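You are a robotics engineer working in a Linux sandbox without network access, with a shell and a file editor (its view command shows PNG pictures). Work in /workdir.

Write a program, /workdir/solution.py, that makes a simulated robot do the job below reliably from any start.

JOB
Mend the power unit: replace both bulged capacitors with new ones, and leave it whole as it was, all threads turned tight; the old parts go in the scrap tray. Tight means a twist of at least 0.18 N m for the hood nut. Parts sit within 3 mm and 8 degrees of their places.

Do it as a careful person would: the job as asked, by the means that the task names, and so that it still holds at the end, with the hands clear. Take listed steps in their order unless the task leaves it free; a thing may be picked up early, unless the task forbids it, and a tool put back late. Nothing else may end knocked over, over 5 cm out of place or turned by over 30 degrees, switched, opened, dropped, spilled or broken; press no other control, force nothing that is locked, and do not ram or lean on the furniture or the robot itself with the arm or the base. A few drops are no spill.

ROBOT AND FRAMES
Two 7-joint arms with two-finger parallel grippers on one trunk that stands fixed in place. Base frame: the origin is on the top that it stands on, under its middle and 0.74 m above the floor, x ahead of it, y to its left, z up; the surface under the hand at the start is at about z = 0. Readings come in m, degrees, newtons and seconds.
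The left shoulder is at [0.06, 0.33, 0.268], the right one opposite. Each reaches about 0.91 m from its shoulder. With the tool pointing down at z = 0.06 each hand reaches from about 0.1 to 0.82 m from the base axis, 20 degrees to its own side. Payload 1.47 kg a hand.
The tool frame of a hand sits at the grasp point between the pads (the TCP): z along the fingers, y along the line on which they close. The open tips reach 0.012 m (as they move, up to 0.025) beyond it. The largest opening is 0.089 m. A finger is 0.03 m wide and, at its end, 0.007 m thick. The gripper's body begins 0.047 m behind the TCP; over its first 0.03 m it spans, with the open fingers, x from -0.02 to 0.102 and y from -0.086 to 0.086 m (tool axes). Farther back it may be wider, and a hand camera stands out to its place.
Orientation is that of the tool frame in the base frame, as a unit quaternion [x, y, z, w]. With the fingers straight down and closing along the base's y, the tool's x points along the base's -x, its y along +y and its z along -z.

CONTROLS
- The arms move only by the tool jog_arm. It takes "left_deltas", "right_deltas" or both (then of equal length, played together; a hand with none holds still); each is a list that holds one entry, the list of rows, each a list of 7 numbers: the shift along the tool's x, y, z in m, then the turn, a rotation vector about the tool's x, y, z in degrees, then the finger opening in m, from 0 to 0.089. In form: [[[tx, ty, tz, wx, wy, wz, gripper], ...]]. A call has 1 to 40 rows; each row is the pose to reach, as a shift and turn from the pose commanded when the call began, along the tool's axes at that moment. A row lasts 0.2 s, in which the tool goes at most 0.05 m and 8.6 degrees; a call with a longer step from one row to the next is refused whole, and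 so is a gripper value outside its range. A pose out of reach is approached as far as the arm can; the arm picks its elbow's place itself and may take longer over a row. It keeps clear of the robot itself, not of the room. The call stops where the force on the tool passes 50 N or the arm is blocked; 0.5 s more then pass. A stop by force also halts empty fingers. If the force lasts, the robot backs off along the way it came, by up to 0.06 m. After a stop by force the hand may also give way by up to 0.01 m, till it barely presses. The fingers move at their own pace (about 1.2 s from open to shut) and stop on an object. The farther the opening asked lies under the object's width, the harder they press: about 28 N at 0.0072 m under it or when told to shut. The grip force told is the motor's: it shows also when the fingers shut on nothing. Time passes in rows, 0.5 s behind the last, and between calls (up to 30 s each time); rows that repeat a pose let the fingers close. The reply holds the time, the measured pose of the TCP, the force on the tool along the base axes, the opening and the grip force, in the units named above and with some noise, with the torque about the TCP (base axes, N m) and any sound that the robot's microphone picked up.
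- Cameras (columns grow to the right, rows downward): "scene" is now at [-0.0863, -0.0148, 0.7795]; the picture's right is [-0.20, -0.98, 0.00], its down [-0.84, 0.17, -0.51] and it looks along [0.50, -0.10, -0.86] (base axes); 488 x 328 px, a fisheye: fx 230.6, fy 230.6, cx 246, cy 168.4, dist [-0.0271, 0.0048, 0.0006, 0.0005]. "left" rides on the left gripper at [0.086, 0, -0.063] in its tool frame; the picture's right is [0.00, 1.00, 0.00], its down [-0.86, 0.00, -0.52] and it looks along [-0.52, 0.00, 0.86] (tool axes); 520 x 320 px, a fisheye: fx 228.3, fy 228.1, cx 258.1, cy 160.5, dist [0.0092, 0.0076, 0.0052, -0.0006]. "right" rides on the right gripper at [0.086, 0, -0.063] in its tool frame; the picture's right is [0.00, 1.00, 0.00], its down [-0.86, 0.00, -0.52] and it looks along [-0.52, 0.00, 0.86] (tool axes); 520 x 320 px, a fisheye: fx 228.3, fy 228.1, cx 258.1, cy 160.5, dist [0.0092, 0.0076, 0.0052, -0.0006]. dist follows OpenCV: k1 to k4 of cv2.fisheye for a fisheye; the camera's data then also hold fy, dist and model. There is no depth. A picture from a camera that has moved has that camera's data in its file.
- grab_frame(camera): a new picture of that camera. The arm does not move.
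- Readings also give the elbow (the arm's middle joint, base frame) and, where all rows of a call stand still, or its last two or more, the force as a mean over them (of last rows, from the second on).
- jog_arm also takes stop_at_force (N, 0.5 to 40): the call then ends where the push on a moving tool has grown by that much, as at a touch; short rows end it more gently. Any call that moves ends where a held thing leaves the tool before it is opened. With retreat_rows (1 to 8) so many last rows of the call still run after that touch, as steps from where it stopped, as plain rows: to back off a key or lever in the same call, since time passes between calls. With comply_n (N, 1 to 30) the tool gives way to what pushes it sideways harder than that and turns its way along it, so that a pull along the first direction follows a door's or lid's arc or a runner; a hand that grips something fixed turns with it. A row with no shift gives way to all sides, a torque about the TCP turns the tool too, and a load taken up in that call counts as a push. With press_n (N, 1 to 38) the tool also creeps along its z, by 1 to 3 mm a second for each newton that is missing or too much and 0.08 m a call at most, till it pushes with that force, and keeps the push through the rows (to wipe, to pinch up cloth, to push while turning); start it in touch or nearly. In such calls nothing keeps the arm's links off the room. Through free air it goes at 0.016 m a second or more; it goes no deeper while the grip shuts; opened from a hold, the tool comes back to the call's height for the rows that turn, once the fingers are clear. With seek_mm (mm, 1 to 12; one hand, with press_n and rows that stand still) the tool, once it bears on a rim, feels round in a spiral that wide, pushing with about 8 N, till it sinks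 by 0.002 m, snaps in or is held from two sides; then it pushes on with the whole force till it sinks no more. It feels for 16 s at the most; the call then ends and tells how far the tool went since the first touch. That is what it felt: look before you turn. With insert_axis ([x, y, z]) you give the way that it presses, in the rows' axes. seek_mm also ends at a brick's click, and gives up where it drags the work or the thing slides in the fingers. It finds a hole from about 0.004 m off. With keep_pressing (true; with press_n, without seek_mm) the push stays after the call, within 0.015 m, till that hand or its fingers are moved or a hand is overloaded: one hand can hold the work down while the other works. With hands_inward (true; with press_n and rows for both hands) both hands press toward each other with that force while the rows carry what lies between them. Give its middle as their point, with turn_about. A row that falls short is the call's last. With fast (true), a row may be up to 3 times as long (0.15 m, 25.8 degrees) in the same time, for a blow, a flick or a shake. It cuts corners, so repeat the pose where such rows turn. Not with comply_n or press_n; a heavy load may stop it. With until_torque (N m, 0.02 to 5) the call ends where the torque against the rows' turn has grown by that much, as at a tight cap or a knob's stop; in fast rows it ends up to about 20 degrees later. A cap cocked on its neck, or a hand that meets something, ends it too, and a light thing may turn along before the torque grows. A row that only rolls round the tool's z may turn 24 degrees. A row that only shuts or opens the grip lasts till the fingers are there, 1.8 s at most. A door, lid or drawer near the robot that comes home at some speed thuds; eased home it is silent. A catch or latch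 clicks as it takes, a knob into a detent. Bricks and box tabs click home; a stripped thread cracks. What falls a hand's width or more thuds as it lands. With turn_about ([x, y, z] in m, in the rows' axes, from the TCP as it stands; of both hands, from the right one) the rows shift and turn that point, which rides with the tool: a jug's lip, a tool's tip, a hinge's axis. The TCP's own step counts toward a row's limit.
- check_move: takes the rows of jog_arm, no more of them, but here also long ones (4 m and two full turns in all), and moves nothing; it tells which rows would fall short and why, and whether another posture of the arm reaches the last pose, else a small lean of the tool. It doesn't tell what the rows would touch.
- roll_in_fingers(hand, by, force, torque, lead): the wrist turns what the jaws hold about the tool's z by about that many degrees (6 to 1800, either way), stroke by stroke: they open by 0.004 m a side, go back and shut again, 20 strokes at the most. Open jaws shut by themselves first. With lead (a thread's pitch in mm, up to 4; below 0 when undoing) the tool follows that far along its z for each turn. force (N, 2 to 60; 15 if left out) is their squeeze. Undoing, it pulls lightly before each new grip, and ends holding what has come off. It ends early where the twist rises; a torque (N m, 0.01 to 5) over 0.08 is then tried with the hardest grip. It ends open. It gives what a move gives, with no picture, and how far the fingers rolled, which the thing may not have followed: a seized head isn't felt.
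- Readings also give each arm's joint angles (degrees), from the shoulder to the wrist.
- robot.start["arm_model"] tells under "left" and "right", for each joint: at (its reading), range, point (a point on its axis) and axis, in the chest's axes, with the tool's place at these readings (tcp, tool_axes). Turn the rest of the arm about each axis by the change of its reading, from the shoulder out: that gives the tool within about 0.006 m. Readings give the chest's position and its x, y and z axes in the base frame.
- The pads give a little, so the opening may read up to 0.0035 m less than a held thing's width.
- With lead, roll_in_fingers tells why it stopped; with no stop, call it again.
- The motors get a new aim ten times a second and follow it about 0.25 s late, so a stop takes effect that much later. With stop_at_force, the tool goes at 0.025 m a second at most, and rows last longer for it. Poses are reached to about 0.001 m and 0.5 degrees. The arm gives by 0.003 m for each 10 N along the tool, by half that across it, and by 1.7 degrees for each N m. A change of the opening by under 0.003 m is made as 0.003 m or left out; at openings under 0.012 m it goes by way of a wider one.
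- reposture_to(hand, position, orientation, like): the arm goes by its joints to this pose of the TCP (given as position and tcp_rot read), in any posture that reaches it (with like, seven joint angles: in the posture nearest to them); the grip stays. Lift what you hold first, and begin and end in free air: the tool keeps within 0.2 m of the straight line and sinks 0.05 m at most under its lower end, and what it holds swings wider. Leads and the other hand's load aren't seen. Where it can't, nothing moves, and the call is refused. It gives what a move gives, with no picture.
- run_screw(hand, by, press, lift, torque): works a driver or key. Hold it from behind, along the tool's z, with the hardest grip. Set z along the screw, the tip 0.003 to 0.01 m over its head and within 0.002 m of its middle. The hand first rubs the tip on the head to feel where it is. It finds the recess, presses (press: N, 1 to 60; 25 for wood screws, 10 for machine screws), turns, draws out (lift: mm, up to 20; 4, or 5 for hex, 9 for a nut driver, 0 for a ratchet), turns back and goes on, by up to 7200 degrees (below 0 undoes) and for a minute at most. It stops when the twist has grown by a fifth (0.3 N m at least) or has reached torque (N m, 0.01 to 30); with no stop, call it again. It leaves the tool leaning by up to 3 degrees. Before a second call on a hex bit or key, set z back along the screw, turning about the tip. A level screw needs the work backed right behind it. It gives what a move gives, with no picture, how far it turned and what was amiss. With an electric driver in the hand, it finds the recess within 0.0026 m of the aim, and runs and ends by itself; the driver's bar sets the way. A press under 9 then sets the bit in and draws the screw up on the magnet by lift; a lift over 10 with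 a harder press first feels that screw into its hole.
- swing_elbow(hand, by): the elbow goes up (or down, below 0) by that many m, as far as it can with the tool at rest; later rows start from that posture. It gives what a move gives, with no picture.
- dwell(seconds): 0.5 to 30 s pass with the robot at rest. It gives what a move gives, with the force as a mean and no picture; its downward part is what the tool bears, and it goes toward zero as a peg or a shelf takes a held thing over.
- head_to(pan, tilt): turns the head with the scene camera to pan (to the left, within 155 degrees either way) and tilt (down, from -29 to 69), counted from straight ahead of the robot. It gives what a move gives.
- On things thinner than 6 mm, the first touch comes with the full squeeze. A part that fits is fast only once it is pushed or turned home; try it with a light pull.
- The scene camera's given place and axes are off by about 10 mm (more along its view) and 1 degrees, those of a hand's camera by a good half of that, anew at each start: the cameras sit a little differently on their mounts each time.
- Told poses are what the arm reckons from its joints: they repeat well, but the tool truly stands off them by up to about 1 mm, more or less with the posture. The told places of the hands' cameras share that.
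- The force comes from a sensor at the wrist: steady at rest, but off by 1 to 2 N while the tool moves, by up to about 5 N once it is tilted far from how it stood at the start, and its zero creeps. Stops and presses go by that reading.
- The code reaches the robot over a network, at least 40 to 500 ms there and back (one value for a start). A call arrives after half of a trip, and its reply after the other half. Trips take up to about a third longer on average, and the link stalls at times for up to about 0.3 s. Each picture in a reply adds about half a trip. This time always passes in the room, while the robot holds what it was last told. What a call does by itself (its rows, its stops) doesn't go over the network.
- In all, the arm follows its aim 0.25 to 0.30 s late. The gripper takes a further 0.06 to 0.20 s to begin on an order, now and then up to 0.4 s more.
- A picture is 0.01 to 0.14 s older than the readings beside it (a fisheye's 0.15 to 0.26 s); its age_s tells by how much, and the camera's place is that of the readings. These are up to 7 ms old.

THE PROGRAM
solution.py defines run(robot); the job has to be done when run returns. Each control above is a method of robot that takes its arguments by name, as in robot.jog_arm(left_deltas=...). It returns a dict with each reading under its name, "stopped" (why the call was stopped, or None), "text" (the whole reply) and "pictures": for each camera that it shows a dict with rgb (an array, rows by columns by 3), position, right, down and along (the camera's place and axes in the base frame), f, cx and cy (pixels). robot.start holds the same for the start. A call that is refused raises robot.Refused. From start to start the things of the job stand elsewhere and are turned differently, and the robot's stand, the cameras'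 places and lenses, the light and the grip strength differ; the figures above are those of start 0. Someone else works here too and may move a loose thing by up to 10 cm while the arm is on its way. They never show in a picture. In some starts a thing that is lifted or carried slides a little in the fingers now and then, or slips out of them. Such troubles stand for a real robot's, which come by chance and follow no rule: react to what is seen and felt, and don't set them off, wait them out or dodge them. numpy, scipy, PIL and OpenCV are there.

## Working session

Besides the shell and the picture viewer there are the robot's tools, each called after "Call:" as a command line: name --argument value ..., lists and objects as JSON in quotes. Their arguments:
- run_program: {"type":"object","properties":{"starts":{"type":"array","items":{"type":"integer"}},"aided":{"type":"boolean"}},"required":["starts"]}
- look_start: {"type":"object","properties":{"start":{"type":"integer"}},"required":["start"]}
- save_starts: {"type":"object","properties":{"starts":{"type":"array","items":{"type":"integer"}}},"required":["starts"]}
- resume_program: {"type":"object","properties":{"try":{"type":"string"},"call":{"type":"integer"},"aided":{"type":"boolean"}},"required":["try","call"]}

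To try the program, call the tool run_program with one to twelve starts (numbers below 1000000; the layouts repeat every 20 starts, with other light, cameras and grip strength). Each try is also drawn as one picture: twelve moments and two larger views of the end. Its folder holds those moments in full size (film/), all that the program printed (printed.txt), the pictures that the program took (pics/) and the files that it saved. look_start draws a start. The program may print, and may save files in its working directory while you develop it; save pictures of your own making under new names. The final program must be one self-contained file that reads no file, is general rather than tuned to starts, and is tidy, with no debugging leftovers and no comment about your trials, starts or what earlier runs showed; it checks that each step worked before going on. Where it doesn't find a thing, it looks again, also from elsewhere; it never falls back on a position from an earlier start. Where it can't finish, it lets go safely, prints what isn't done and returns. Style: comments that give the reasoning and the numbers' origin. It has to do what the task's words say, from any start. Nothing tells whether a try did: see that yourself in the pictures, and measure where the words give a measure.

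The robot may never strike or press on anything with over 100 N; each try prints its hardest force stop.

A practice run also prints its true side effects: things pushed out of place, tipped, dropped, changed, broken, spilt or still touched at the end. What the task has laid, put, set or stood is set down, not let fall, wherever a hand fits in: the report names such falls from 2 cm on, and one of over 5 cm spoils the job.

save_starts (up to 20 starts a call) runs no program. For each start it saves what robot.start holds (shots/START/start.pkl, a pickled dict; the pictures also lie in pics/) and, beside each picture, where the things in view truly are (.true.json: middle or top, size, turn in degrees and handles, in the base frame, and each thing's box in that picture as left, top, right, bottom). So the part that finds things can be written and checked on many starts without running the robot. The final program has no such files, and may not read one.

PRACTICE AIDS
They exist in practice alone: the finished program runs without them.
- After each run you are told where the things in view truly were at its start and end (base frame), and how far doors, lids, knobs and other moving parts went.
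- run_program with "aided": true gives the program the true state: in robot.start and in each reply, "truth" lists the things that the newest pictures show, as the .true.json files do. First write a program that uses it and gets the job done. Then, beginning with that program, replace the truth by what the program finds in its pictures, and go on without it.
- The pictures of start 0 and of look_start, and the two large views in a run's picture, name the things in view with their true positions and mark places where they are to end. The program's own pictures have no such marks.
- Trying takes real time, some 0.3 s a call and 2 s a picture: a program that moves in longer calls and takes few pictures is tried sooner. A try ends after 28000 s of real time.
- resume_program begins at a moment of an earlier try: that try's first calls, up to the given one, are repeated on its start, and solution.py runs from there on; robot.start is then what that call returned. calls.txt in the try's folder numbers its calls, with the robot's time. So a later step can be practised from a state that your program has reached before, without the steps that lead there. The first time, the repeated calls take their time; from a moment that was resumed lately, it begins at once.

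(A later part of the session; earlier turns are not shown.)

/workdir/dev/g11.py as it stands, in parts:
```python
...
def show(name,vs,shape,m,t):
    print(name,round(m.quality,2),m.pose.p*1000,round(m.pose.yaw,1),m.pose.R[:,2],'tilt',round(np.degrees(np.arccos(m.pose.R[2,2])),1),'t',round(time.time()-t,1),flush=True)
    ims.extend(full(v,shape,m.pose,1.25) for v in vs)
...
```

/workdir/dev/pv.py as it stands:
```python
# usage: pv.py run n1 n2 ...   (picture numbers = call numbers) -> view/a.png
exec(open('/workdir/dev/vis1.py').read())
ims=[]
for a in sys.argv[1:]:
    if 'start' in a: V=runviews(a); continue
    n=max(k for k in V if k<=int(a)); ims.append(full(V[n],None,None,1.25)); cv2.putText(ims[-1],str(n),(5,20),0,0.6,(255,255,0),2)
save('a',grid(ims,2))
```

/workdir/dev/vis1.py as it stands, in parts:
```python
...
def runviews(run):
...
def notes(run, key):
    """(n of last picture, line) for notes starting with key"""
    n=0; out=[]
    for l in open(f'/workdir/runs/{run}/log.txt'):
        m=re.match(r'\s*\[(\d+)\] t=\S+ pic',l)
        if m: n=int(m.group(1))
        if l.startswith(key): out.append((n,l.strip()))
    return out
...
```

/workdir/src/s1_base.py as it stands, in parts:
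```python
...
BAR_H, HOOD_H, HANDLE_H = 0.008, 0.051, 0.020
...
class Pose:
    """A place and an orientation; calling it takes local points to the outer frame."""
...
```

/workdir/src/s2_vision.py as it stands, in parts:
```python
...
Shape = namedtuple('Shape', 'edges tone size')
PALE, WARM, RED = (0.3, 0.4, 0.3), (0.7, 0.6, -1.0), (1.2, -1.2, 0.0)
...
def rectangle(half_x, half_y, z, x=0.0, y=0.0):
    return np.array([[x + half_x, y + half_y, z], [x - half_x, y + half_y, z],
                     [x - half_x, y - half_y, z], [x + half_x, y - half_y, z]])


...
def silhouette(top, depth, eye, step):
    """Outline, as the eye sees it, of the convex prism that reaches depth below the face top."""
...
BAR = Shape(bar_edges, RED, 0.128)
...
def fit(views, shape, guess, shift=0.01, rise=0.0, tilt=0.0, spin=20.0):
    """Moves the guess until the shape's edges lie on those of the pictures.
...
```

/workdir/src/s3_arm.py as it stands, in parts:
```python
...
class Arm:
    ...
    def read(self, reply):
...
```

```bash
cd /workdir; show(){ n=$(grep -n "$2" runs/031_start$1/log.txt | sed -n "${5:-1}p" | cut -d: -f1); echo "### $1"; sed -n "$((n-$3)),$((n+$4))p" runs/031_start$1/log.txt | grep -v ' pic$' | sed 's/left joints allow.*//; s/  */ /g; s/, / /g' | cut -c1-200; }; show 115 "fell short" 8 3; show 157 "fell short" 8 3;  show 157 "closed on" 10 1; show 182 "does not go on" 42 0
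```

```text
### 115
 [230] t=496.0 l10 {'press_n': 18 'comply_n': 1} p=[399.1 77.4 70.9] yaw=-269.7 lean=-0.2 F=[0.1 0.0 16.3] Tz=0.11 w=0.0248 q=[ 15 7 22 138 -5 36 -49] 
* pushed [-0.93 -0.4 3.1 ] [ 0.1 0. 16.3]
 [231] t=498.2 l8 {'press_n': 2 'comply_n': 1} p=[398.6 77.4 71. ] yaw=-269.4 lean=-0.2 F=[2.5 -1.1 2.0] Tz=0.09 w=0.0248 q=[ 15 7 22 138 -5 35 -48] 
* eased [-1.43 -0.4 3.2 ] [ 2.5 -1.1 2. ]
 [232] t=500.8 l10 {'press_n': 26 'comply_n': 1} p=[399.5 76.9 67.4] yaw=-269.8 lean=-0.4 F=[-0.5 0.1 26.3] Tz=0.13 w=0.0248 q=[ 15 8 22 138 -6 35 -49] 
* pushed [-0.53 -0.9 -0.4 ] [-0.5 0.1 26.3]
 [233] t=502.4 l1 p=[399.4 77. 67.4] yaw=-269.7 lean=-0.4 F=[0.1 0.2 0.2] Tz=0.02 w=0.0344 q=[ 15 8 22 138 -6 35 -49] 
 [234] t=503.4 l2 p=[394.6 80.6 94. ] yaw=-269.5 lean=-0.9 F=[0.0 -0.1 0.1] Tz=0.01 w=0.0344 q=[ 14 4 22 137 -2 41 -51] 
install cap: the hand fell short of its goal
 [235] t=504.4 l2 p=[394.5 80.1 134.5] yaw=-269.5 lean=-1.0 F=[0.0 0.0 0.2] Tz=0.01 w=0.0344 q=[ 14 -1 22 135 1 48 -53] 
 [236] t=505.5 l2 p=[394.5 80.1 134.6] yaw=-269.7 lean=-0.3 F=[-0.1 0.3 0.5] Tz=0.01 w=0.0344 q=[ 14 -2 23 136 1 46 -54] 
== 10 fit new capacitor 2 505.5
### 157
 [236] t=498.6 l10 {'press_n': 18 'comply_n': 1} p=[399.2 28.4 72.8] yaw=-269.8 lean=-0.2 F=[-0.2 0.0 15.8] Tz=0.07 w=0.0247 q=[ 30 12 11 131 -4 37 -45] 
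* pushed [-0.87 -0.83 4.8 ] [-0.2 0. 15.8]
 [237] t=500.9 l8 {'press_n': 2 'comply_n': 1} p=[398.6 28.7 74. ] yaw=90.0 lean=-0.1 F=[2.7 -1.8 2.0] Tz=0.05 w=0.0247 q=[ 30 11 11 132 -4 37 -45] 
* eased [-1.47 -0.53 6. ] [ 2.7 -1.8 2. ]
 [238] t=503.5 l10 {'press_n': 26 'comply_n': 1} p=[399.3 28.5 67.4] yaw=-269.7 lean=-0.1 F=[0.2 -0.2 25.5] Tz=0.06 w=0.0247 q=[ 30 12 12 132 -4 37 -45] 
* pushed [-0.77 -0.73 -0.6 ] [ 0.2 -0.2 25.5]
 [239] t=505.1 l1 p=[399.2 28.6 67.3] yaw=-269.5 lean=-0.1 F=[0.5 0.0 -0.3] Tz=0.01 w=0.0343 q=[ 30 12 12 132 -4 36 -45] 
 [240] t=506.1 l2 p=[394.6 32.3 92. ] yaw=-269.8 lean=-0.8 F=[0.7 0.1 -0.1] Tz=0.0 w=0.0343 q=[ 30 9 12 131 -2 42 -46] 
install cap: the hand fell short of its goal
 [241] t=507.1 l2 p=[394.4 31.9 135.1] yaw=-270.0 lean=-0.7 F=[0.4 -0.3 -0.1] Tz=0.0 w=0.0343 q=[ 29 4 13 128 -1 49 -48] 
 [242] t=508.2 l2 p=[394.2 31.9 135.3] yaw=90.0 lean=0.0 F=[0.5 0.1 -0.2] Tz=0.0 w=0.0343 q=[ 29 3 13 130 -1 47 -47] 
== 10 fit new capacitor 2 508.2
### 157
* cap 0.85 [260.27 -94.36 20.5 ] [ 0.11 -0.99 0. ] 6.20 False
* room True 0.003 0 0.037
 [152] check every row is in reach
 [153] t=361.6 l5 p=[260.9 -94.5 134.4] yaw=-263.8 lean=-0.0 F=[0.6 0.2 -0.3] Tz=0.01 w=0.0355 q=[ 56 7 9 125 -1 48 -18] 
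 [154] t=363.0 l4 p=[ 261.8 -106.8 88.4] yaw=-263.8 lean=-19.9 F=[0.1 0.0 -0.2] Tz=0.01 w=0.0355 q=[ 64 27 4 104 -8 69 -12] 
* pregrasp 0.90 [-0.28 -0.57 -0. ]
 [156] t=364.2 l2 p=[ 261.9 -106.8 68.5] yaw=-263.8 lean=-19.9 F=[0.6 0.0 -0.2] Tz=0.03 w=0.0355 q=[ 64 28 4 104 -8 67 -11] 
 [157] t=366.0 l6 {'stop_at_force': 7} p=[ 262.4 -106.8 38.3] yaw=-263.8 lean=-19.8 F=[0.2 0.6 0.7] Tz=-0.01 w=0.0355 q=[ 64 32 4 105 -8 63 -11] 
 [158] t=367.4 l1 p=[ 262.4 -106.8 38.2] yaw=-263.8 lean=-19.8 F=[0.2 0.0 -0.1] Tz=0.0 w=0.0 q=[ 64 32 4 105 -8 63 -11] 
install cap: the fingers closed on 0.000 m instead of 0.025 m
 [159] t=368.6 l1 p=[ 262.4 -106.8 38.2] yaw=-263.8 lean=-19.8 F=[0.3 -0.1 -0.1] Tz=0.0 w=0.0101 q=[ 64 32 4 105 -8 63 -11] 
### 182
* unit 0.70 [-0.25 0.1 -0. ] -0.004326
 [285] t=665.2 l2 p=[399.5 82.2 121.8] yaw=-269.4 lean=-3.4 F=[0.0 0.3 0.4] Tz=0.0 w=0.016 q=[ 26 1 11 134 -4 47 -50] 
 [286] t=666.5 l2 p=[399.8 82.2 122.8] yaw=-269.3 lean=-3.3 F=[-0.2 0.3 0.3] Tz=0.0 w=0.016 q=[ 26 1 11 134 -4 47 -50] 
 [287] t=668.3 l16 {'stop_at_force': 3.5} p=[400.3 81.7 118. ] yaw=-269.5 lean=-3.0 F=[-0.2 0.1 0.9] Tz=0.0 w=0.016 q=[ 26 2 11 134 -4 46 -50] STOP stopped in row 5 (left hand): the force on the tool 
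* touch [ 0.53 -0.12 23.59] [-0.2 0.1 0.9]
 [288] t=671.2 l10 {'press_n': 6 'comply_n': 1} p=[400.7 81. 115.5] yaw=-269.7 lean=-1.0 F=[0.0 0.5 5.0] Tz=-0.01 w=0.016 q=[ 26 1 11 136 -2 44 -52] 
* pushed [ 0.93 -0.82 21.09] [0. 0.5 5. ]
 [289] t=688.2 l2 {'press_n': 6 'seek_mm': 3} p=[399.9 81.2 112. ] yaw=86.5 lean=-0.9 F=[-1.3 1.4 7.0] Tz=-0.1 w=0.016 q=[ 26 1 11 136 -2 43 -56] 
* sought [ 0.13 -0.62 17.59] [-1.3 1.4 7. ]
 [290] t=689.7 l3 {'stop_at_force': np.float64(17.0)} p=[398.7 83. 121.1] yaw=86.8 lean=-1.8 F=[0.1 0.2 0.3] Tz=0.0 w=0.016 q=[ 26 0 11 136 -2 45 -55] 
 [291] t=691.1 l2 p=[398.6 83. 122.3] yaw=86.8 lean=-1.8 F=[0.0 0.1 0.5] Tz=0.0 w=0.016 q=[ 26 0 11 136 -2 45 -55] 
 [292] t=692.4 l2 p=[400.8 81.2 124.9] yaw=86.8 lean=-3.4 F=[0.0 0.1 0.3] Tz=0.0 w=0.016 q=[ 26 1 11 134 -4 47 -53] 
 [293] t=693.7 l2 p=[399.7 81.7 124.8] yaw=-269.7 lean=-3.3 F=[0.1 -0.2 0.5] Tz=0.01 w=0.016 q=[ 26 1 12 134 -4 47 -50] 
* held 0.42 [-17.4 0.29 20.49] -90.30 was [-17.59 0.28 20.5 ] -90.20 free 0.47 [-17.54 0.3 21.22] [-5.97 -0.51] 
* unit 0.68 [-0.17 0.21 -0. ] -0.03391
 [295] t=695.8 l2 p=[400.2 82.5 122.3] yaw=-269.2 lean=-3.5 F=[-0.3 -0.1 0.7] Tz=0.0 w=0.016 q=[ 26 1 11 134 -4 47 -49] 
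 [296] t=697.0 l2 p=[400.1 82.4 122.3] yaw=-269.2 lean=-3.5 F=[0.0 -0.3 0.6] Tz=0.0 w=0.016 q=[ 26 1 11 134 -4 47 -49] 
 [297] t=699.1 l16 {'stop_at_force': 3.5} p=[399.6 81.9 115.6] yaw=-269.2 lean=-3.4 F=[0.0 0.0 1.4] Tz=0.01 w=0.016 q=[ 26 2 11 135 -4 46 -49] STOP stopped in row 6 (left hand): the force on the tool 
* touch [-0.2 -0.12 21.19] [0. 0. 1.4]
 [298] t=702.0 l10 {'press_n': 6 'comply_n': 1} p=[400.2 82.1 112. ] yaw=-269.4 lean=-0.7 F=[-0.7 -1.2 3.6] Tz=-0.04 w=0.016 q=[ 25 1 11 136 -1 43 -52] 
* pushed [ 0.4 0.08 17.59] [-0.7 -1.2 3.6]
 [299] t=719.1 l2 {'press_n': 6 'seek_mm': 3} p=[399.1 86.1 105.6] yaw=88.5 lean=-0.0 F=[-0.3 -0.9 6.2] Tz=0.01 w=0.016 q=[ 24 1 11 138 0 41 -55] 
* sought [-0.7 4.08 11.19] [-0.3 -0.9 6.2]
 [300] t=720.8 l4 {'stop_at_force': np.float64(16.2)} p=[398.1 88.4 122.9] yaw=88.4 lean=-1.0 F=[-0.2 0.0 0.4] Tz=0.0 w=0.016 q=[ 25 -1 11 137 -1 45 -55] 
 [301] t=722.1 l2 p=[398. 88.4 122.7] yaw=88.4 lean=-1.0 F=[-0.2 -0.1 0.3] Tz=0.0 w=0.016 q=[ 25 -1 11 137 -1 45 -55] 
 [302] t=723.4 l2 p=[399.1 86.9 125.2] yaw=88.4 lean=-3.0 F=[-0.2 0.2 0.8] Tz=0.0 w=0.016 q=[ 25 0 12 135 -3 47 -53] 
 [303] t=724.7 l2 p=[400.3 82.4 125. ] yaw=-269.4 lean=-3.0 F=[0.0 0.4 0.6] Tz=0.0 w=0.016 q=[ 25 0 12 134 -4 47 -50] 
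* held 0.29 [-17.08 0.13 20.47] -90.30 was [-17.4 0.29 20.49] -90.30 free 0.48 [-17.54 0.22 17.83] [-6.24 0.74] SLID
* unit 0.67 [-0.09 0.12 -0. ] -0.02604
 [305] t=726.6 l2 p=[400.4 81.2 118.6] yaw=-269.2 lean=-5.8 F=[-0.5 0.3 0.3] Tz=0.0 w=0.016 q=[ 26 3 12 133 -7 48 -46] 
 [306] t=728.0 l2 p=[399.4 81.6 118.4] yaw=-269.2 lean=-5.8 F=[-0.1 0.2 0.7] Tz=0.0 w=0.016 q=[ 26 2 12 133 -7 48 -46] 
 [307] t=729.8 l16 {'stop_at_force': 3.5} p=[400.2 81. 113.9] yaw=-269.2 lean=-5.7 F=[-0.1 0.5 2.1] Tz=0.0 w=0.016 q=[ 26 3 12 133 -7 48 -46] STOP stopped in row 5 (left hand): the force on the tool c
* touch [ 0.43 -0.25 23.08] [-0.1 0.5 2.1]
 [308] t=732.8 l10 {'press_n': 6 'comply_n': 1} p=[400.1 82. 111.3] yaw=-269.6 lean=-3.8 F=[0.2 -0.8 3.5] Tz=0.03 w=0.016 q=[ 25 3 12 134 -5 46 -49] 
* pushed [ 0.33 0.75 20.48] [ 0.2 -0.8 3.5]
 [309] t=749.9 l2 {'press_n': 6 'seek_mm': 3} p=[398.8 82.5 100.8] yaw=87.4 lean=-2.5 F=[-0.2 -0.1 5.2] Tz=-0.01 w=0.016 q=[ 24 3 12 136 -4 43 -53] 
* sought [-0.97 1.25 9.98] [-0.2 -0.1 5.2]
 [310] t=751.8 l5 {'stop_at_force': np.float64(15.2)} p=[398. 83.6 120. ] yaw=86.8 lean=-3.5 F=[-0.3 0.0 0.7] Tz=0.0 w=0.016 q=[ 25 1 13 135 -4 47 -53] 
 [311] t=753.1 l2 p=[398. 83.7 119.7] yaw=87.0 lean=-3.6 F=[-0.4 0.0 0.6] Tz=0.0 w=0.016 q=[ 25 1 13 135 -4 47 -53] 
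 [312] t=754.3 l2 p=[398.7 82.6 121.5] yaw=86.9 lean=-5.9 F=[-0.3 -0.2 0.7] Tz=0.0 w=0.016 q=[ 25 2 13 133 -7 49 -50] 
put back: the clamp bar does not go on
```

```bash
cd /workdir; cat > dev/show.sh <<'P'
#!/bin/bash
# show.sh run first_line last_line
sed -n "$2,$3p" /workdir/runs/$1/log.txt | grep -v ' pic$' | sed "s/left joints allow.*//; s/ q=\[[^]]*\]//; s/  */ /g; s/, / /g; s/{'stop_at_force': \(np.float64(\)\?\([0-9.]*\))\?}/sf\2/; s/STOP stopped in row \([0-9]*\) (left hand): the force on the tool changed by as much as was asked.\{0,8\}/TOUCH r\1/; s/ lean=-\?0\.[0-2]//; s/ Tz=-\?0\.0[0-9]\?//" | cut -c1-${W:-170}
P
chmod +x dev/show.sh; dev/show.sh 031_start182 358 386; echo; dev/show.sh 031_start182 428 470
```

```text
* pick clamp bar 0.77 [393.99 436.6 16. ] 89.91 [-0. 0. 1.] 179.87 (0.018 0)
 [267] t=620.8 l4 sf8 p=[411.7 436.6 58.3] yaw=-180.0 F=[0.3 -0.2 0.8] w=0.0316 
 [268] t=622.0 l2 p=[411.7 436.6 58.6] yaw=-180.0 F=[0.0 -0.4 0.7] w=0.0316 
 [269] t=623.5 l2 p=[411.8 436.7 59.8] yaw=-180.0 F=[-0.4 0.1 0.8] w=0.0316 
 [270] t=625.4 l5 sf7 p=[411.5 436.6 34.2] yaw=-180.0 F=[-0.2 -0.1 0.9] w=0.0316 
 [271] t=627.0 l1 p=[411.8 436.7 34.4] yaw=-180.0 F=[0.3 0.1 0.8] w=0.016 
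* gripped [-17.81 0. 18.4 ]
 [272] t=631.5 l18 p=[399.9 82.8 133. ] yaw=-269.4 F=[-0.2 -0.1 0.8] w=0.016 
 [273] t=632.8 l2 p=[399.4 82.8 125. ] yaw=-269.4 F=[0.0 -0.1 0.5] w=0.016 
* held 0.44 [-17.6 0.25 18.4 ] -90.08 was [-17.81 0. 18.4 ] -90.09 free 0.48 [-17.81 0.08 17.36] [ 1.12 -0.04] 
* unit 0.70 [-0.21 0.18 -0. ] -0.03831
 [275] t=634.7 l2 p=[399.8 83.7 121.5] yaw=-269.4 F=[0.0 0.0 0.5] w=0.016 
 [276] t=636.0 l2 p=[399.8 82.6 121.6] yaw=-269.4 F=[-0.1 0.0 0.6] w=0.016 
 [277] t=637.8 l16 sf3.5 p=[400.6 82.1 117.7] yaw=-269.4 lean=0.4 F=[-0.7 -0.1 2.2] w=0.016 TOUCH r5
* touch [ 0.92 -0.92 24.3 ] [-0.7 -0.1 2.2]
 [278] t=640.7 l10 {'press_n': 6 'comply_n': 1} p=[400.6 82.3 115.4] yaw=-269.5 lean=2.2 F=[0.4 -1.1 3.9] w=0.016 
* pushed [ 0.92 -0.72 22. ] [ 0.4 -1.1 3.9]
 [279] t=657.8 l2 {'press_n': 6 'seek_mm': 3} p=[400.1 82.7 110.3] yaw=85.5 lean=2.7 F=[0.2 2.3 7.5] w=0.016 
* sought [ 0.42 -0.32 16.9 ] [0.2 2.3 7.5]
 [280] t=659.4 l3 sf17.5 p=[398.9 83.1 121.4] yaw=86.3 lean=2.0 F=[0.0 -0.4 0.1] w=0.016 
 [281] t=660.6 l2 p=[398.5 82.9 121.3] yaw=86.3 lean=2.0 F=[0.4 -0.2 0.1] w=0.016 
 [282] t=661.9 l2 p=[399.9 83. 124.5] yaw=85.5 F=[0.0 -0.1 0.5] w=0.016 
 [283] t=663.2 l2 p=[399.9 83. 124.3] yaw=-269.8 F=[-0.3 0.2 0.4] w=0.016 
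* held 0.46 [-15.75 0.23 18.4 ] -90.32 was [-17.6 0.25 18.4 ] -90.08 free 0.49 [-17.59 0.28 20.5 ] [-3.44 -1.66] SLID
* unit 0.70 [-0.25 0.1 -0. ] -0.004326
 [285] t=665.2 l2 p=[399.5 82.2 121.8] yaw=-269.4 lean=-3.4 F=[0.0 0.3 0.4] w=0.016 

 [313] t=757.8 l13 sf10.7 p=[398.9 83.1 185.6] yaw=87.1 lean=-5.9 F=[-0.5 0.0 0.6] w=0.016 
 [314] t=761.3 l13 p=[415.1 436.9 184. ] yaw=-180.6 lean=-6.5 F=[-0.3 -0.1 0.4] w=0.016 
 [315] t=762.7 l2 p=[412.9 437.1 185.2] yaw=-179.9 lean=-6.1 F=[0.0 0.2 0.5] w=0.016 
 [316] t=769.2 l28 sf8 p=[413.5 436.7 45.5] yaw=-179.9 lean=-6.2 F=[-0.3 0.2 0.8] w=0.016 
 [317] t=771.2 l9 sf4 p=[413.3 436.3 35.3] yaw=-179.9 lean=-6.2 F=[-1.1 -0.3 1.4] w=0.016 TOUCH r6
 [318] t=772.7 l1 p=[413.5 436.4 35.3] yaw=-179.9 lean=-6.2 F=[-0.3 -0.1 1.0] w=0.026 
 [319] t=774.4 l4 p=[413.3 436.9 135.1] yaw=-179.9 lean=-6.2 F=[-0.3 0.3 0.6] w=0.026 
 [320] t=775.7 l2 p=[413.3 437. 135.2] yaw=-179.9 F=[-0.3 0.2 0.3] w=0.026 
 [321] t=779.1 l13 p=[400.5 79.5 155.6] yaw=-269.6 F=[0.0 0.2 1.0] w=0.026 
* sight 0.79 [ 0.01 0.04 -0. ] -0.005586
 [323] t=782.6 l10 p=[393.7 431.1 134.9] yaw=-269.5 F=[-0.3 -0.1 0.9] w=0.026 
 [325] t=786.8 l13 p=[414.5 400.5 135.4] yaw=-179.8 F=[-0.3 0.0 0.7] w=0.026 
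 [327] t=789.1 l4 p=[413.8 471.1 135.1] yaw=-179.8 F=[-0.4 0.0 0.9] w=0.026 
* two views
* locate clamp bar 0.56 [407.05 435.76 16. ] 89.95 [0. 0. 1.]
 [329] t=804.6 l13 p=[393.8 475.4 167.5] yaw=-269.6 F=[-0.3 0.2 0.7] w=0.026 
 [331] t=811.5 l5 p=[492.2 430.8 135.1] yaw=-269.6 F=[-0.6 -0.2 0.8] w=0.026 
* locate clamp bar 0.98 [491.8 436.16 16. ] 90.02 [ 0. -0. 1.]
 [333] t=815.4 l12 p=[509.8 436.2 135. ] yaw=-179.7 F=[-0.7 -0.2 0.8] w=0.032 
 [334] t=818.9 l13 sf8 p=[510. 436.2 74.7] yaw=-179.8 F=[-0.4 -0.3 0.8] w=0.032 
* pick clamp bar 0.99 [491.59 435.87 16. ] 89.94 [-0. -0. 1.] 180.02 (0.018 0)
 [336] t=821.3 l4 sf8 p=[509.8 436.2 60. ] yaw=-179.8 F=[-0.6 -0.5 0.9] w=0.032 
 [337] t=822.5 l2 p=[509.8 436.2 60.1] yaw=-179.8 F=[-0.3 -0.4 1.1] w=0.032 
 [338] t=823.8 l2 p=[509.8 436.2 60. ] yaw=-179.8 F=[-0.4 -0.3 1.3] w=0.032 
 [339] t=825.7 l5 sf7 p=[509.7 435.8 34.6] yaw=-179.8 F=[-0.5 0.0 1.1] w=0.032 
 [340] t=827.4 l1 p=[509.7 435.7 34.7] yaw=-179.8 F=[-0.6 0.1 1.1] w=0.016 
* gripped [-18.15 0. 18.66]
 [341] t=832.5 l21 p=[400.5 81.7 133.3] yaw=-269.0 F=[-0.5 -0.1 0.8] w=0.016 
 [342] t=833.8 l2 p=[401.3 82.5 125.3] yaw=-269.0 F=[-0.8 -0.3 0.9] w=0.016 
 [343] t=835.0 l2 p=[399.2 82.7 124.4] yaw=-269.5 lean=-0.3 F=[-0.4 0.0 0.6] w=0.016 
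* held 0.90 [-18.38 0.3 18.66] -90.12 was [-18.15 0. 18.66] -90.29 free 0.90 [-18.34 0.15 18.6 ] [ 0.43 -5.99] 
* unit 0.76 [-0.17 0.04 -0. ] -0.02077
 [345] t=837.0 l2 p=[399.6 82.2 121.4] yaw=-269.5 lean=-0.3 F=[-0.6 -0.2 0.7] w=0.016 
 [346] t=841.0 l16 sf3.5 p=[399.8 82.3 93.9] yaw=-269.5 F=[-0.7 0.5 1.7] w=0.016 TOUCH r16
* touch [0.03 0.02 0.24] [-0.7 0.5 1.7]
```

```bash
cd /workdir; dev/show.sh 031_start118 296 392
```

```text
* locate tray 0.96 [ 384.48 -184.66 32. ] -0.07768 [0. 0. 1.]
 [220] t=467.9 l5 p=[ 269.3 -141.6 135.5] yaw=89.7 F=[0.1 0.1 0.4] w=0.0344 
* locate holder 0.98 [ 269.34 -174.53 24. ] -0.06827 [0. 0. 1.]
* guesses ((0.56 18 [ 266. -239. 33.] False))
 [222] t=476.4 l13 p=[ 213.7 -236.9 125.8] yaw=-180.3 F=[-0.2 0.0 0.0] w=0.0344 
 [223] t=477.4 l2 p=[ 214.9 -238.6 125.1] yaw=-179.9 F=[0.1 -0.4 0.3] w=0.0344 
 [225] t=480.9 l14 p=[ 266. -186.9 124.9] yaw=89.8 F=[0.3 0.3 -0.1] w=0.0344 
* free 0.79 [ 265.57 -252.89 23.2 ] [-0.36 0.92 0.12]
* pins (0.05012 0.91)
* cap 0.79 [ 266.01 -253.58 20.5 ] [ 0.36 -0.93 -0. ] -158.64 False
* room True 0.003 0 0.037
 [227] check every row is in reach
 [228] t=490.7 l6 p=[ 266. -254.2 135.1] yaw=-248.7 F=[0.0 0.0 0.4] w=0.0376 
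 [229] t=492.3 l4 p=[ 270.8 -264.8 87.5] yaw=-248.6 lean=-20.0 F=[0.2 0.1 0.4] w=0.0376 
* pregrasp 0.61 [-0.63 1.92 -0. ]
 [231] t=493.4 l2 p=[ 270.4 -264.7 67.7] yaw=-248.6 lean=-19.8 F=[0.0 -0.3 0.0] w=0.0376 
 [232] t=494.4 l2 p=[ 270.8 -265.6 67.9] yaw=-248.6 lean=-19.8 F=[0.0 0.1 0.1] w=0.0376 
 [233] t=496.2 l6 sf7 p=[ 271.3 -265.4 38.7] yaw=-248.6 lean=-19.8 F=[0.0 -0.1 0.3] w=0.0376 
 [234] t=497.8 l1 p=[ 271.3 -265.5 38.7] yaw=-248.6 lean=-19.8 F=[0.2 -0.1 0.4] w=0.0243 
 [235] t=499.7 l6 p=[ 266.3 -254.4 135.4] yaw=-248.4 F=[0.0 -0.1 0.2] w=0.0243 
* SLID 0.003
 [236] t=501.5 l6 p=[ 269.8 -141.9 135. ] yaw=-269.8 F=[0.3 0.0 -0.1] w=0.0243 
* locate holder 0.98 [ 269.46 -174.93 24. ] -0.04645 [0. 0. 1.]
* holes (0.98 0.98)
 [238] check every row is in reach
 [239] t=504.4 l10 p=[ 256.4 -202.8 134.6] yaw=-210.0 F=[0.3 0.2 -0.2] w=0.0243 
 [240] t=507.0 l10 p=[ 256.2 -202.7 126.3] yaw=-209.9 lean=70.4 F=[-0.1 -0.2 -0.1] w=0.0243 
 [241] t=510.0 l12 sf8 p=[ 256.4 -202.9 67.8] yaw=-209.8 lean=70.4 F=[-0.1 -0.3 0.0] w=0.0243 
 [242] t=511.1 l2 p=[ 256.3 -202.6 67.6] yaw=-209.8 lean=70.3 F=[0.0 -0.3 0.1] w=0.0243 
 [243] t=512.1 l2 p=[ 256.3 -202.6 67.6] yaw=-209.8 lean=70.3 F=[0.1 -0.1 0.4] w=0.0243 
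 [244] t=513.5 l8 sf3.5 p=[ 256.5 -202.5 65.3] yaw=-209.9 lean=70.3 F=[0.0 -0.1 1.1] w=0.0243 TOUCH r4
* stood 150.00 0.009287 [ 0. -0.1 1.1]
 [245] t=514.3 l1 sf8 p=[ 253.8 -200.8 68. ] yaw=-209.9 lean=70.3 F=[0.0 -0.1 -0.1] w=0.0243 
 [246] t=515.3 l2 p=[ 254. -200.9 68.3] yaw=-209.8 lean=70.3 F=[-0.1 -0.6 0.1] w=0.0243 
 [247] t=516.3 l2 p=[ 254. -200.6 69.3] yaw=-209.8 lean=70.3 F=[0.0 -0.1 0.0] w=0.0243 
 [248] t=517.8 l8 sf3.5 p=[ 253.7 -200.9 65.2] yaw=-209.9 lean=70.4 F=[0.2 -0.1 0.8] w=0.0243 TOUCH r4
* stood 150.00 0.008169 [ 0.2 -0.1 0.8]
 [249] t=518.8 l2 sf8 p=[ 250.8 -199.5 69.6] yaw=-209.8 lean=70.3 F=[-0.3 -0.1 0.0] w=0.0243 
 [250] t=519.8 l2 p=[ 251. -199.4 69.6] yaw=-209.8 lean=70.3 F=[0.0 -0.4 -0.2] w=0.0243 
 [251] t=520.8 l2 p=[ 251. -199.4 69.6] yaw=-209.8 lean=70.3 F=[-0.1 -0.2 -0.1] w=0.0243 
 [252] t=522.3 l8 sf3.5 p=[ 251.2 -199.5 65. ] yaw=-209.8 lean=70.3 F=[-0.2 -0.1 0.7] w=0.0243 TOUCH r5
* stood 150.00 0.006951 [-0.2 -0.1 0.7]
 [253] t=523.3 l2 sf8 p=[ 256.1 -202. 67.4] yaw=-209.8 lean=70.3 F=[-0.2 -0.2 0.1] w=0.0243 
 [254] t=524.3 l2 p=[ 256. -202. 67.5] yaw=-209.8 lean=70.3 F=[-0.4 -0.1 0.2] w=0.0243 
 [255] t=525.3 l2 p=[ 256. -202. 67.4] yaw=-209.8 lean=70.3 F=[-0.1 -0.1 0.2] w=0.0243 
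 [256] t=526.7 l8 sf3.5 p=[ 256.4 -202.9 65.1] yaw=-209.9 lean=70.4 F=[-0.2 -0.3 0.5] w=0.0243 TOUCH r4
* stood 150.00 0.009087 [-0.2 -0.3 0.5]
 [257] t=527.9 l1 p=[ 256.4 -202.9 65. ] yaw=-209.8 lean=70.4 F=[0.0 -0.1 0.2] w=0.0359 
 [258] t=529.1 l3 p=[ 256. -203.1 135.3] yaw=-209.9 lean=70.2 F=[-0.3 -0.1 0.5] w=0.0359 
 [259] t=531.7 l10 p=[ 255.7 -202.7 134.5] yaw=-209.9 F=[-0.4 -0.2 -0.1] w=0.0359 
 [260] t=536.8 l22 p=[ 269.3 -210.1 135.2] yaw=-20.2 F=[-0.1 0.1 0.3] w=0.0359 
 [261] t=538.6 l6 sf8 p=[ 269.9 -210.6 105.9] yaw=-20.1 F=[-0.2 0.0 0.1] w=0.0359 
* standing 0.23 [ 274.17 -206.94 43.74] 6.43 6.00
install cap: the capacitor is no longer where it was seen
 [263] t=539.8 l2 p=[ 269.4 -209.7 134.6] yaw=-20.1 F=[-0.3 0.0 -0.2] w=0.0359 
 [264] t=543.6 l16 p=[328.6 0.2 219.9] yaw=-269.9 F=[-0.1 -0.3 0.2] w=0.0359 
 [265] t=545.0 l {'hand': 'left' 'position': [0.32895400198883296 0.00018244516729776228 0.22] 'orientation': [-0.7068330116492011 0.7073804447699416 0.0 0.0] 'like': [50
 [266] t=546.4 l4 p=[348.9 31.2 155.3] yaw=-269.9 F=[-0.1 -0.1 0.4] w=0.0359 
* sight 0.80 [-0.55 -0.69 0. ] -0.04433
 [268] t=548.6 l7 p=[ 384.6 -165.7 134.6] yaw=-269.9 F=[0.0 0.0 0.0] w=0.0359 
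* locate tray 0.96 [ 384.27 -184.32 32. ] -0.07584 [0. 0. 1.]
 [270] t=550.4 l5 p=[ 269.3 -142.1 134.5] yaw=-269.9 F=[-0.2 0.1 0.3] w=0.0359 
* locate holder 0.98 [ 269.46 -174.7 24. ] -0.03819 [0. 0. 1.]
 [272] t=551.8 l3 p=[ 269.4 -167.6 159.7] yaw=-269.9 F=[-0.2 -0.2 0.2] w=0.0359 
* guesses ((0.82 61 [ 319. -231. 28.] False) (0.47 15 [ 269. -216. 7.] None))
 [274] t=559.7 l13 p=[ 268.1 -231. 124.4] yaw=-179.9 F=[0.1 -0.2 0.2] w=0.0359 
 [276] t=563.2 l14 p=[ 319.1 -180.5 124.5] yaw=-270.0 F=[0.0 0.2 0.2] w=0.0359 
* free 0.64 [ 316.77 -230.46 18.2 ] [0.68 0.73 0.06]
* pins (0.05837 1.29)
* cap 0.64 [ 316.97 -230.42 20.5 ] [-0.69 -0.73 0. ] 136.73 False
* room True -0.001728 0 0.029
* room False -0.001367 0 0.034
* drag [-41.13 -43.68 0. ] [-5.48 -5.82 36. ]
 [278] t=574.0 l8 p=[ 311.2 -237.1 134.5] yaw=46.8 F=[0.0 0.2 0.1] w=0.012 
 [279] t=577.8 l14 sf8 p=[ 310.9 -236.3 69.5] yaw=46.8 lean=-0.3 F=[-0.5 0.0 0.5] w=0.0123 TOUCH r14
install cap: something is in the way
 [280] t=579.0 l3 p=[ 311.2 -236.5 135.6] yaw=46.8 F=[0.0 0.3 0.1] w=0.012 
 [281] t=581.2 l8 p=[348.5 30.9 155.5] yaw=-269.8 F=[-0.2 0.2 0.2] w=0.012 
* sight 0.81 [0.09 0.01 0. ] -0.01621
 [283] t=583.4 l7 p=[ 384. -165.8 135.4] yaw=-269.8 F=[0.0 0.2 0.0] w=0.012 
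* locate tray 0.95 [ 385.34 -184.32 32. ] 0.26 [0. 0. 1.]
 [285] t=585.2 l5 p=[ 269.1 -142.3 135.5] yaw=89.8 F=[0.3 -0.3 0.2] w=0.012 
```

```bash
cd /workdir; dev/show.sh 031_start182 346 358; python3 dev/pv.py 031_start182 263 266 274 323; grep -h "^\* pick clamp\|^\* locate clamp" runs/0{2[0-9],3[01]}_start*/log.txt | awk '{print $2, $5}' | sort | uniq -c | awk '{printf "%s %s:%s  ", $2,$3,$1}' | fold -w 200
```

```text
 [258] t=605.1 l2 p=[399.1 166.2 108.2] yaw=-267.9 lean=-0.3 F=[0.0 0.3 0.6] w=0.0344 
* new 0.70 [-0.08 0.56 -1.4 ] -90.50 [-0.12 -0.78]
== 11 put the clamp bar back 605.1
 [260] t=607.5 l5 p=[399.7 80.1 154.8] yaw=-269.4 lean=0.3 F=[-0.2 -0.1 0.5] w=0.0344 
* sight 0.79 [ 0.04 -0.08 -0. ] 0.01169
 [262] t=611.0 l10 p=[393.3 431.5 134.2] yaw=-269.6 F=[0.0 0.2 0.6] w=0.0344 
* locate clamp bar 0.99 [393.96 436.46 16. ] 89.87 [-0. 0. 1.]
 [264] t=614.9 l12 p=[411.7 436.1 134.7] yaw=-179.9 F=[0.2 0.1 0.6] w=0.0316 
 [265] t=618.4 l13 sf8 p=[411.4 436.4 74. ] yaw=-180.0 F=[-0.2 -0.1 0.8] w=0.0316 
locate 0.02567:1  locate 0.086:1  locate 0.12:1  locate 0.17:1  locate 0.18:1  locate 0.24:1  locate 0.42:1  locate 0.43:1  locate 0.44:3  locate 0.45:1  locate 0.56:1  locate 0.65:1  locate 0.71:1  l
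ocate 0.73:3  locate 0.74:1  locate 0.76:2  locate 0.77:3  locate 0.78:2  locate 0.79:2  locate 0.80:6  locate 0.81:3  locate 0.82:3  locate 0.83:1  locate 0.84:3  locate 0.85:4  locate 0.86:11  locat
e 0.87:6  locate 0.88:6  locate 0.89:12  locate 0.90:1  locate 0.91:2  locate 0.92:2  locate 0.93:1  locate 0.94:4  locate 0.95:21  locate 0.96:93  locate 0.97:20  locate 0.98:45  locate 0.99:19  pick
 0.56:2  pick 0.57:2  pick 0.58:1  pick 0.60:1  pick 0.68:1  pick 0.70:1  pick 0.71:1  pick 0.75:1  pick 0.77:1  pick 0.78:1  pick 0.85:1  pick 0.87:2  pick 0.88:5  pick 0.90:1  pick 0.91:3  pick 0.92
:8  pick 0.93:4  pick 0.94:6  pick 0.95:35  pick 0.96:43  pick 0.97:9  pick 0.98:27  pick 0.99:34  
```

View /workdir/view/a.png

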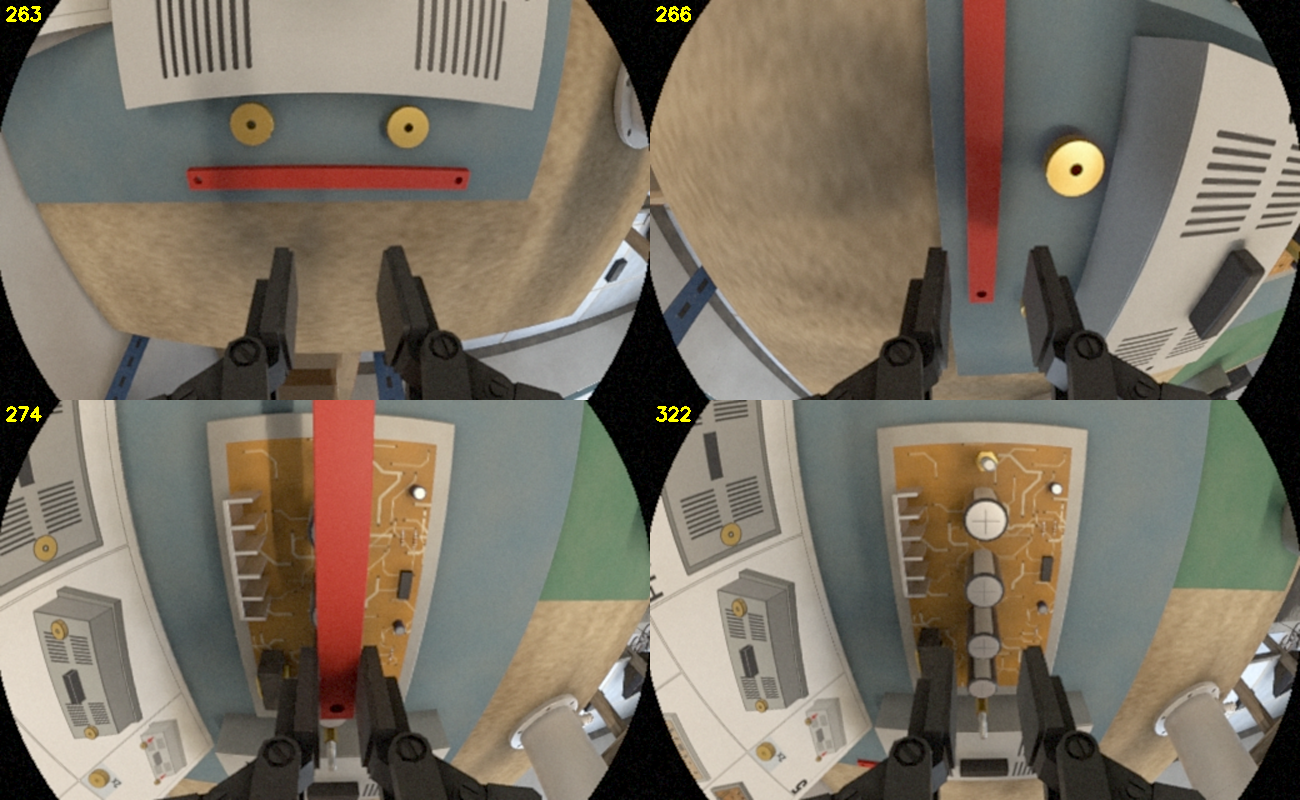

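```bash
cd /workdir; cat > /tmp/b.py <<'P'
exec(open('/workdir/dev/vis1.py').read())
import os
def bar_ends(eye):
    o = silhouette(rectangle(0.008, 0.107, 0), BAR_H, eye, 0.004)
    return o[np.ptp(o[:, :, 1], axis=1) < 0.001]
ENDS=Shape(bar_ends,RED,0.128)
out=[]
for d in sorted(glob.glob('/workdir/runs/02[5-9]_start*')+glob.glob('/workdir/runs/03*_start*')):
    run=os.path.basename(d)
    ns=notes(run,'* pick clamp')
    if not ns: continue
    try: V=runviews(run)
    except Exception as e: continue
    for n,l in ns:
        if n not in V: continue
        x=[float(a) for a in re.findall(r'-?\d+\.?\d*(?:e-?\d+)?',l)]
        q,p,yaw,z=x[0],np.array(x[1:4])/1000,x[4],np.array(x[5:8]); z/=np.linalg.norm(z)
        xa=np.array([np.cos(np.radians(yaw)),np.sin(np.radians(yaw)),0]); xa[2]=-(xa[:2]@z[:2])/z[2]; xa/=np.linalg.norm(xa)
        pose=Pose(p,np.column_stack([xa,np.cross(z,xa),z]))
        m=fit([V[n]],BAR,pose); e=fit([V[n]],ENDS,m.pose,shift=0.001,spin=0)
        s=[fit([V[n]],BAR,m.pose@Pose([0,dy,0])).quality for dy in (0.02,-0.02,0.09,-0.09)]
        out.append((m.quality,e.quality,q,max(s),z[2],run,n))
out.sort()
for o in out[:26]: print(np.round(o[:5],2),o[5:])
a=np.array([o[:4] for o in out]); print(len(a),np.percentile(a,[0,5,50,95,100],axis=0))
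P
python3 /tmp/b.py; echo; for f in runs/0{2[4-9],3[01]}_start*/log.txt; do awk '/^== /{s=$2} s==11 && /^\* held/{print ($3>$(NF-100>0?1:3)?$3:$3)}' $f; done | sort -g | head -30 | tr '\n' ' '
```

```text
[ 0.6  -0.07  0.77  0.7   1.  ] ('031_start182', 266)
[0.67 0.49 0.6  0.58 1.  ] ('026_start157', 100)
[0.73 0.48 0.57 0.8  1.  ] ('026_start144', 102)
[0.74 0.52 0.58 0.77 1.  ] ('026_start144', 131)
[0.75 0.5  0.56 0.78 1.  ] ('026_start144', 161)
[0.75 0.5  0.56 0.78 1.  ] ('026_start144', 146)
[0.75 0.54 0.57 0.79 1.  ] ('026_start144', 117)
[0.82 0.52 0.85 0.75 0.99] ('028_start166', 114)
[0.93 0.84 0.9  0.9  1.  ] ('028_start167', 297)
[0.93 0.94 0.71 0.66 1.  ] ('026_start157', 863)
[0.94 0.82 0.92 0.71 1.  ] ('026_start140', 453)
[0.94 0.9  0.95 0.73 0.99] ('026_start157', 898)
[0.94 0.9  0.95 0.76 1.  ] ('031_start167', 98)
[0.95 0.9  0.95 0.71 1.  ] ('028_start171', 109)
[0.95 0.89 0.95 0.73 1.  ] ('026_start147', 102)
[0.95 0.89 0.95 0.77 1.  ] ('028_start167', 99)
[0.95 0.9  0.95 0.7  1.  ] ('030_start126', 82)
[0.95 0.87 0.95 0.71 1.  ] ('028_start176', 85)
[0.95 0.89 0.96 0.74 1.  ] ('029_start192', 83)
[0.95 0.9  0.95 0.71 1.  ] ('030_start169', 86)
[0.95 0.9  0.95 0.73 1.  ] ('030_start190', 84)
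[0.95 0.89 0.95 0.73 1.  ] ('031_start169', 102)
[0.95 0.9  0.95 0.71 1.  ] ('031_start113', 83)
[0.95 0.89 0.95 0.71 1.  ] ('028_start169', 110)
[0.95 0.91 0.96 0.71 1.  ] ('026_start144', 83)
[0.95 0.9  0.95 0.7  1.  ] ('031_start115', 100)
102 [[ 0.6  -0.07  0.56  0.58]
 [ 0.75  0.52  0.61  0.68]
 [ 0.96  0.91  0.96  0.71]
 [ 0.99  0.99  0.99  0.77]
 [ 0.99  0.99  0.99  0.9 ]]

0.29 0.42 0.44 0.46 0.72 0.74 0.77 0.79 0.81 0.82 0.83 0.86 0.86 0.86 0.87 0.87 0.87 0.87 0.88 0.89 0.90 0.90 0.90 0.90 0.90 0.90 0.91 0.91 0.91 0.91 
```

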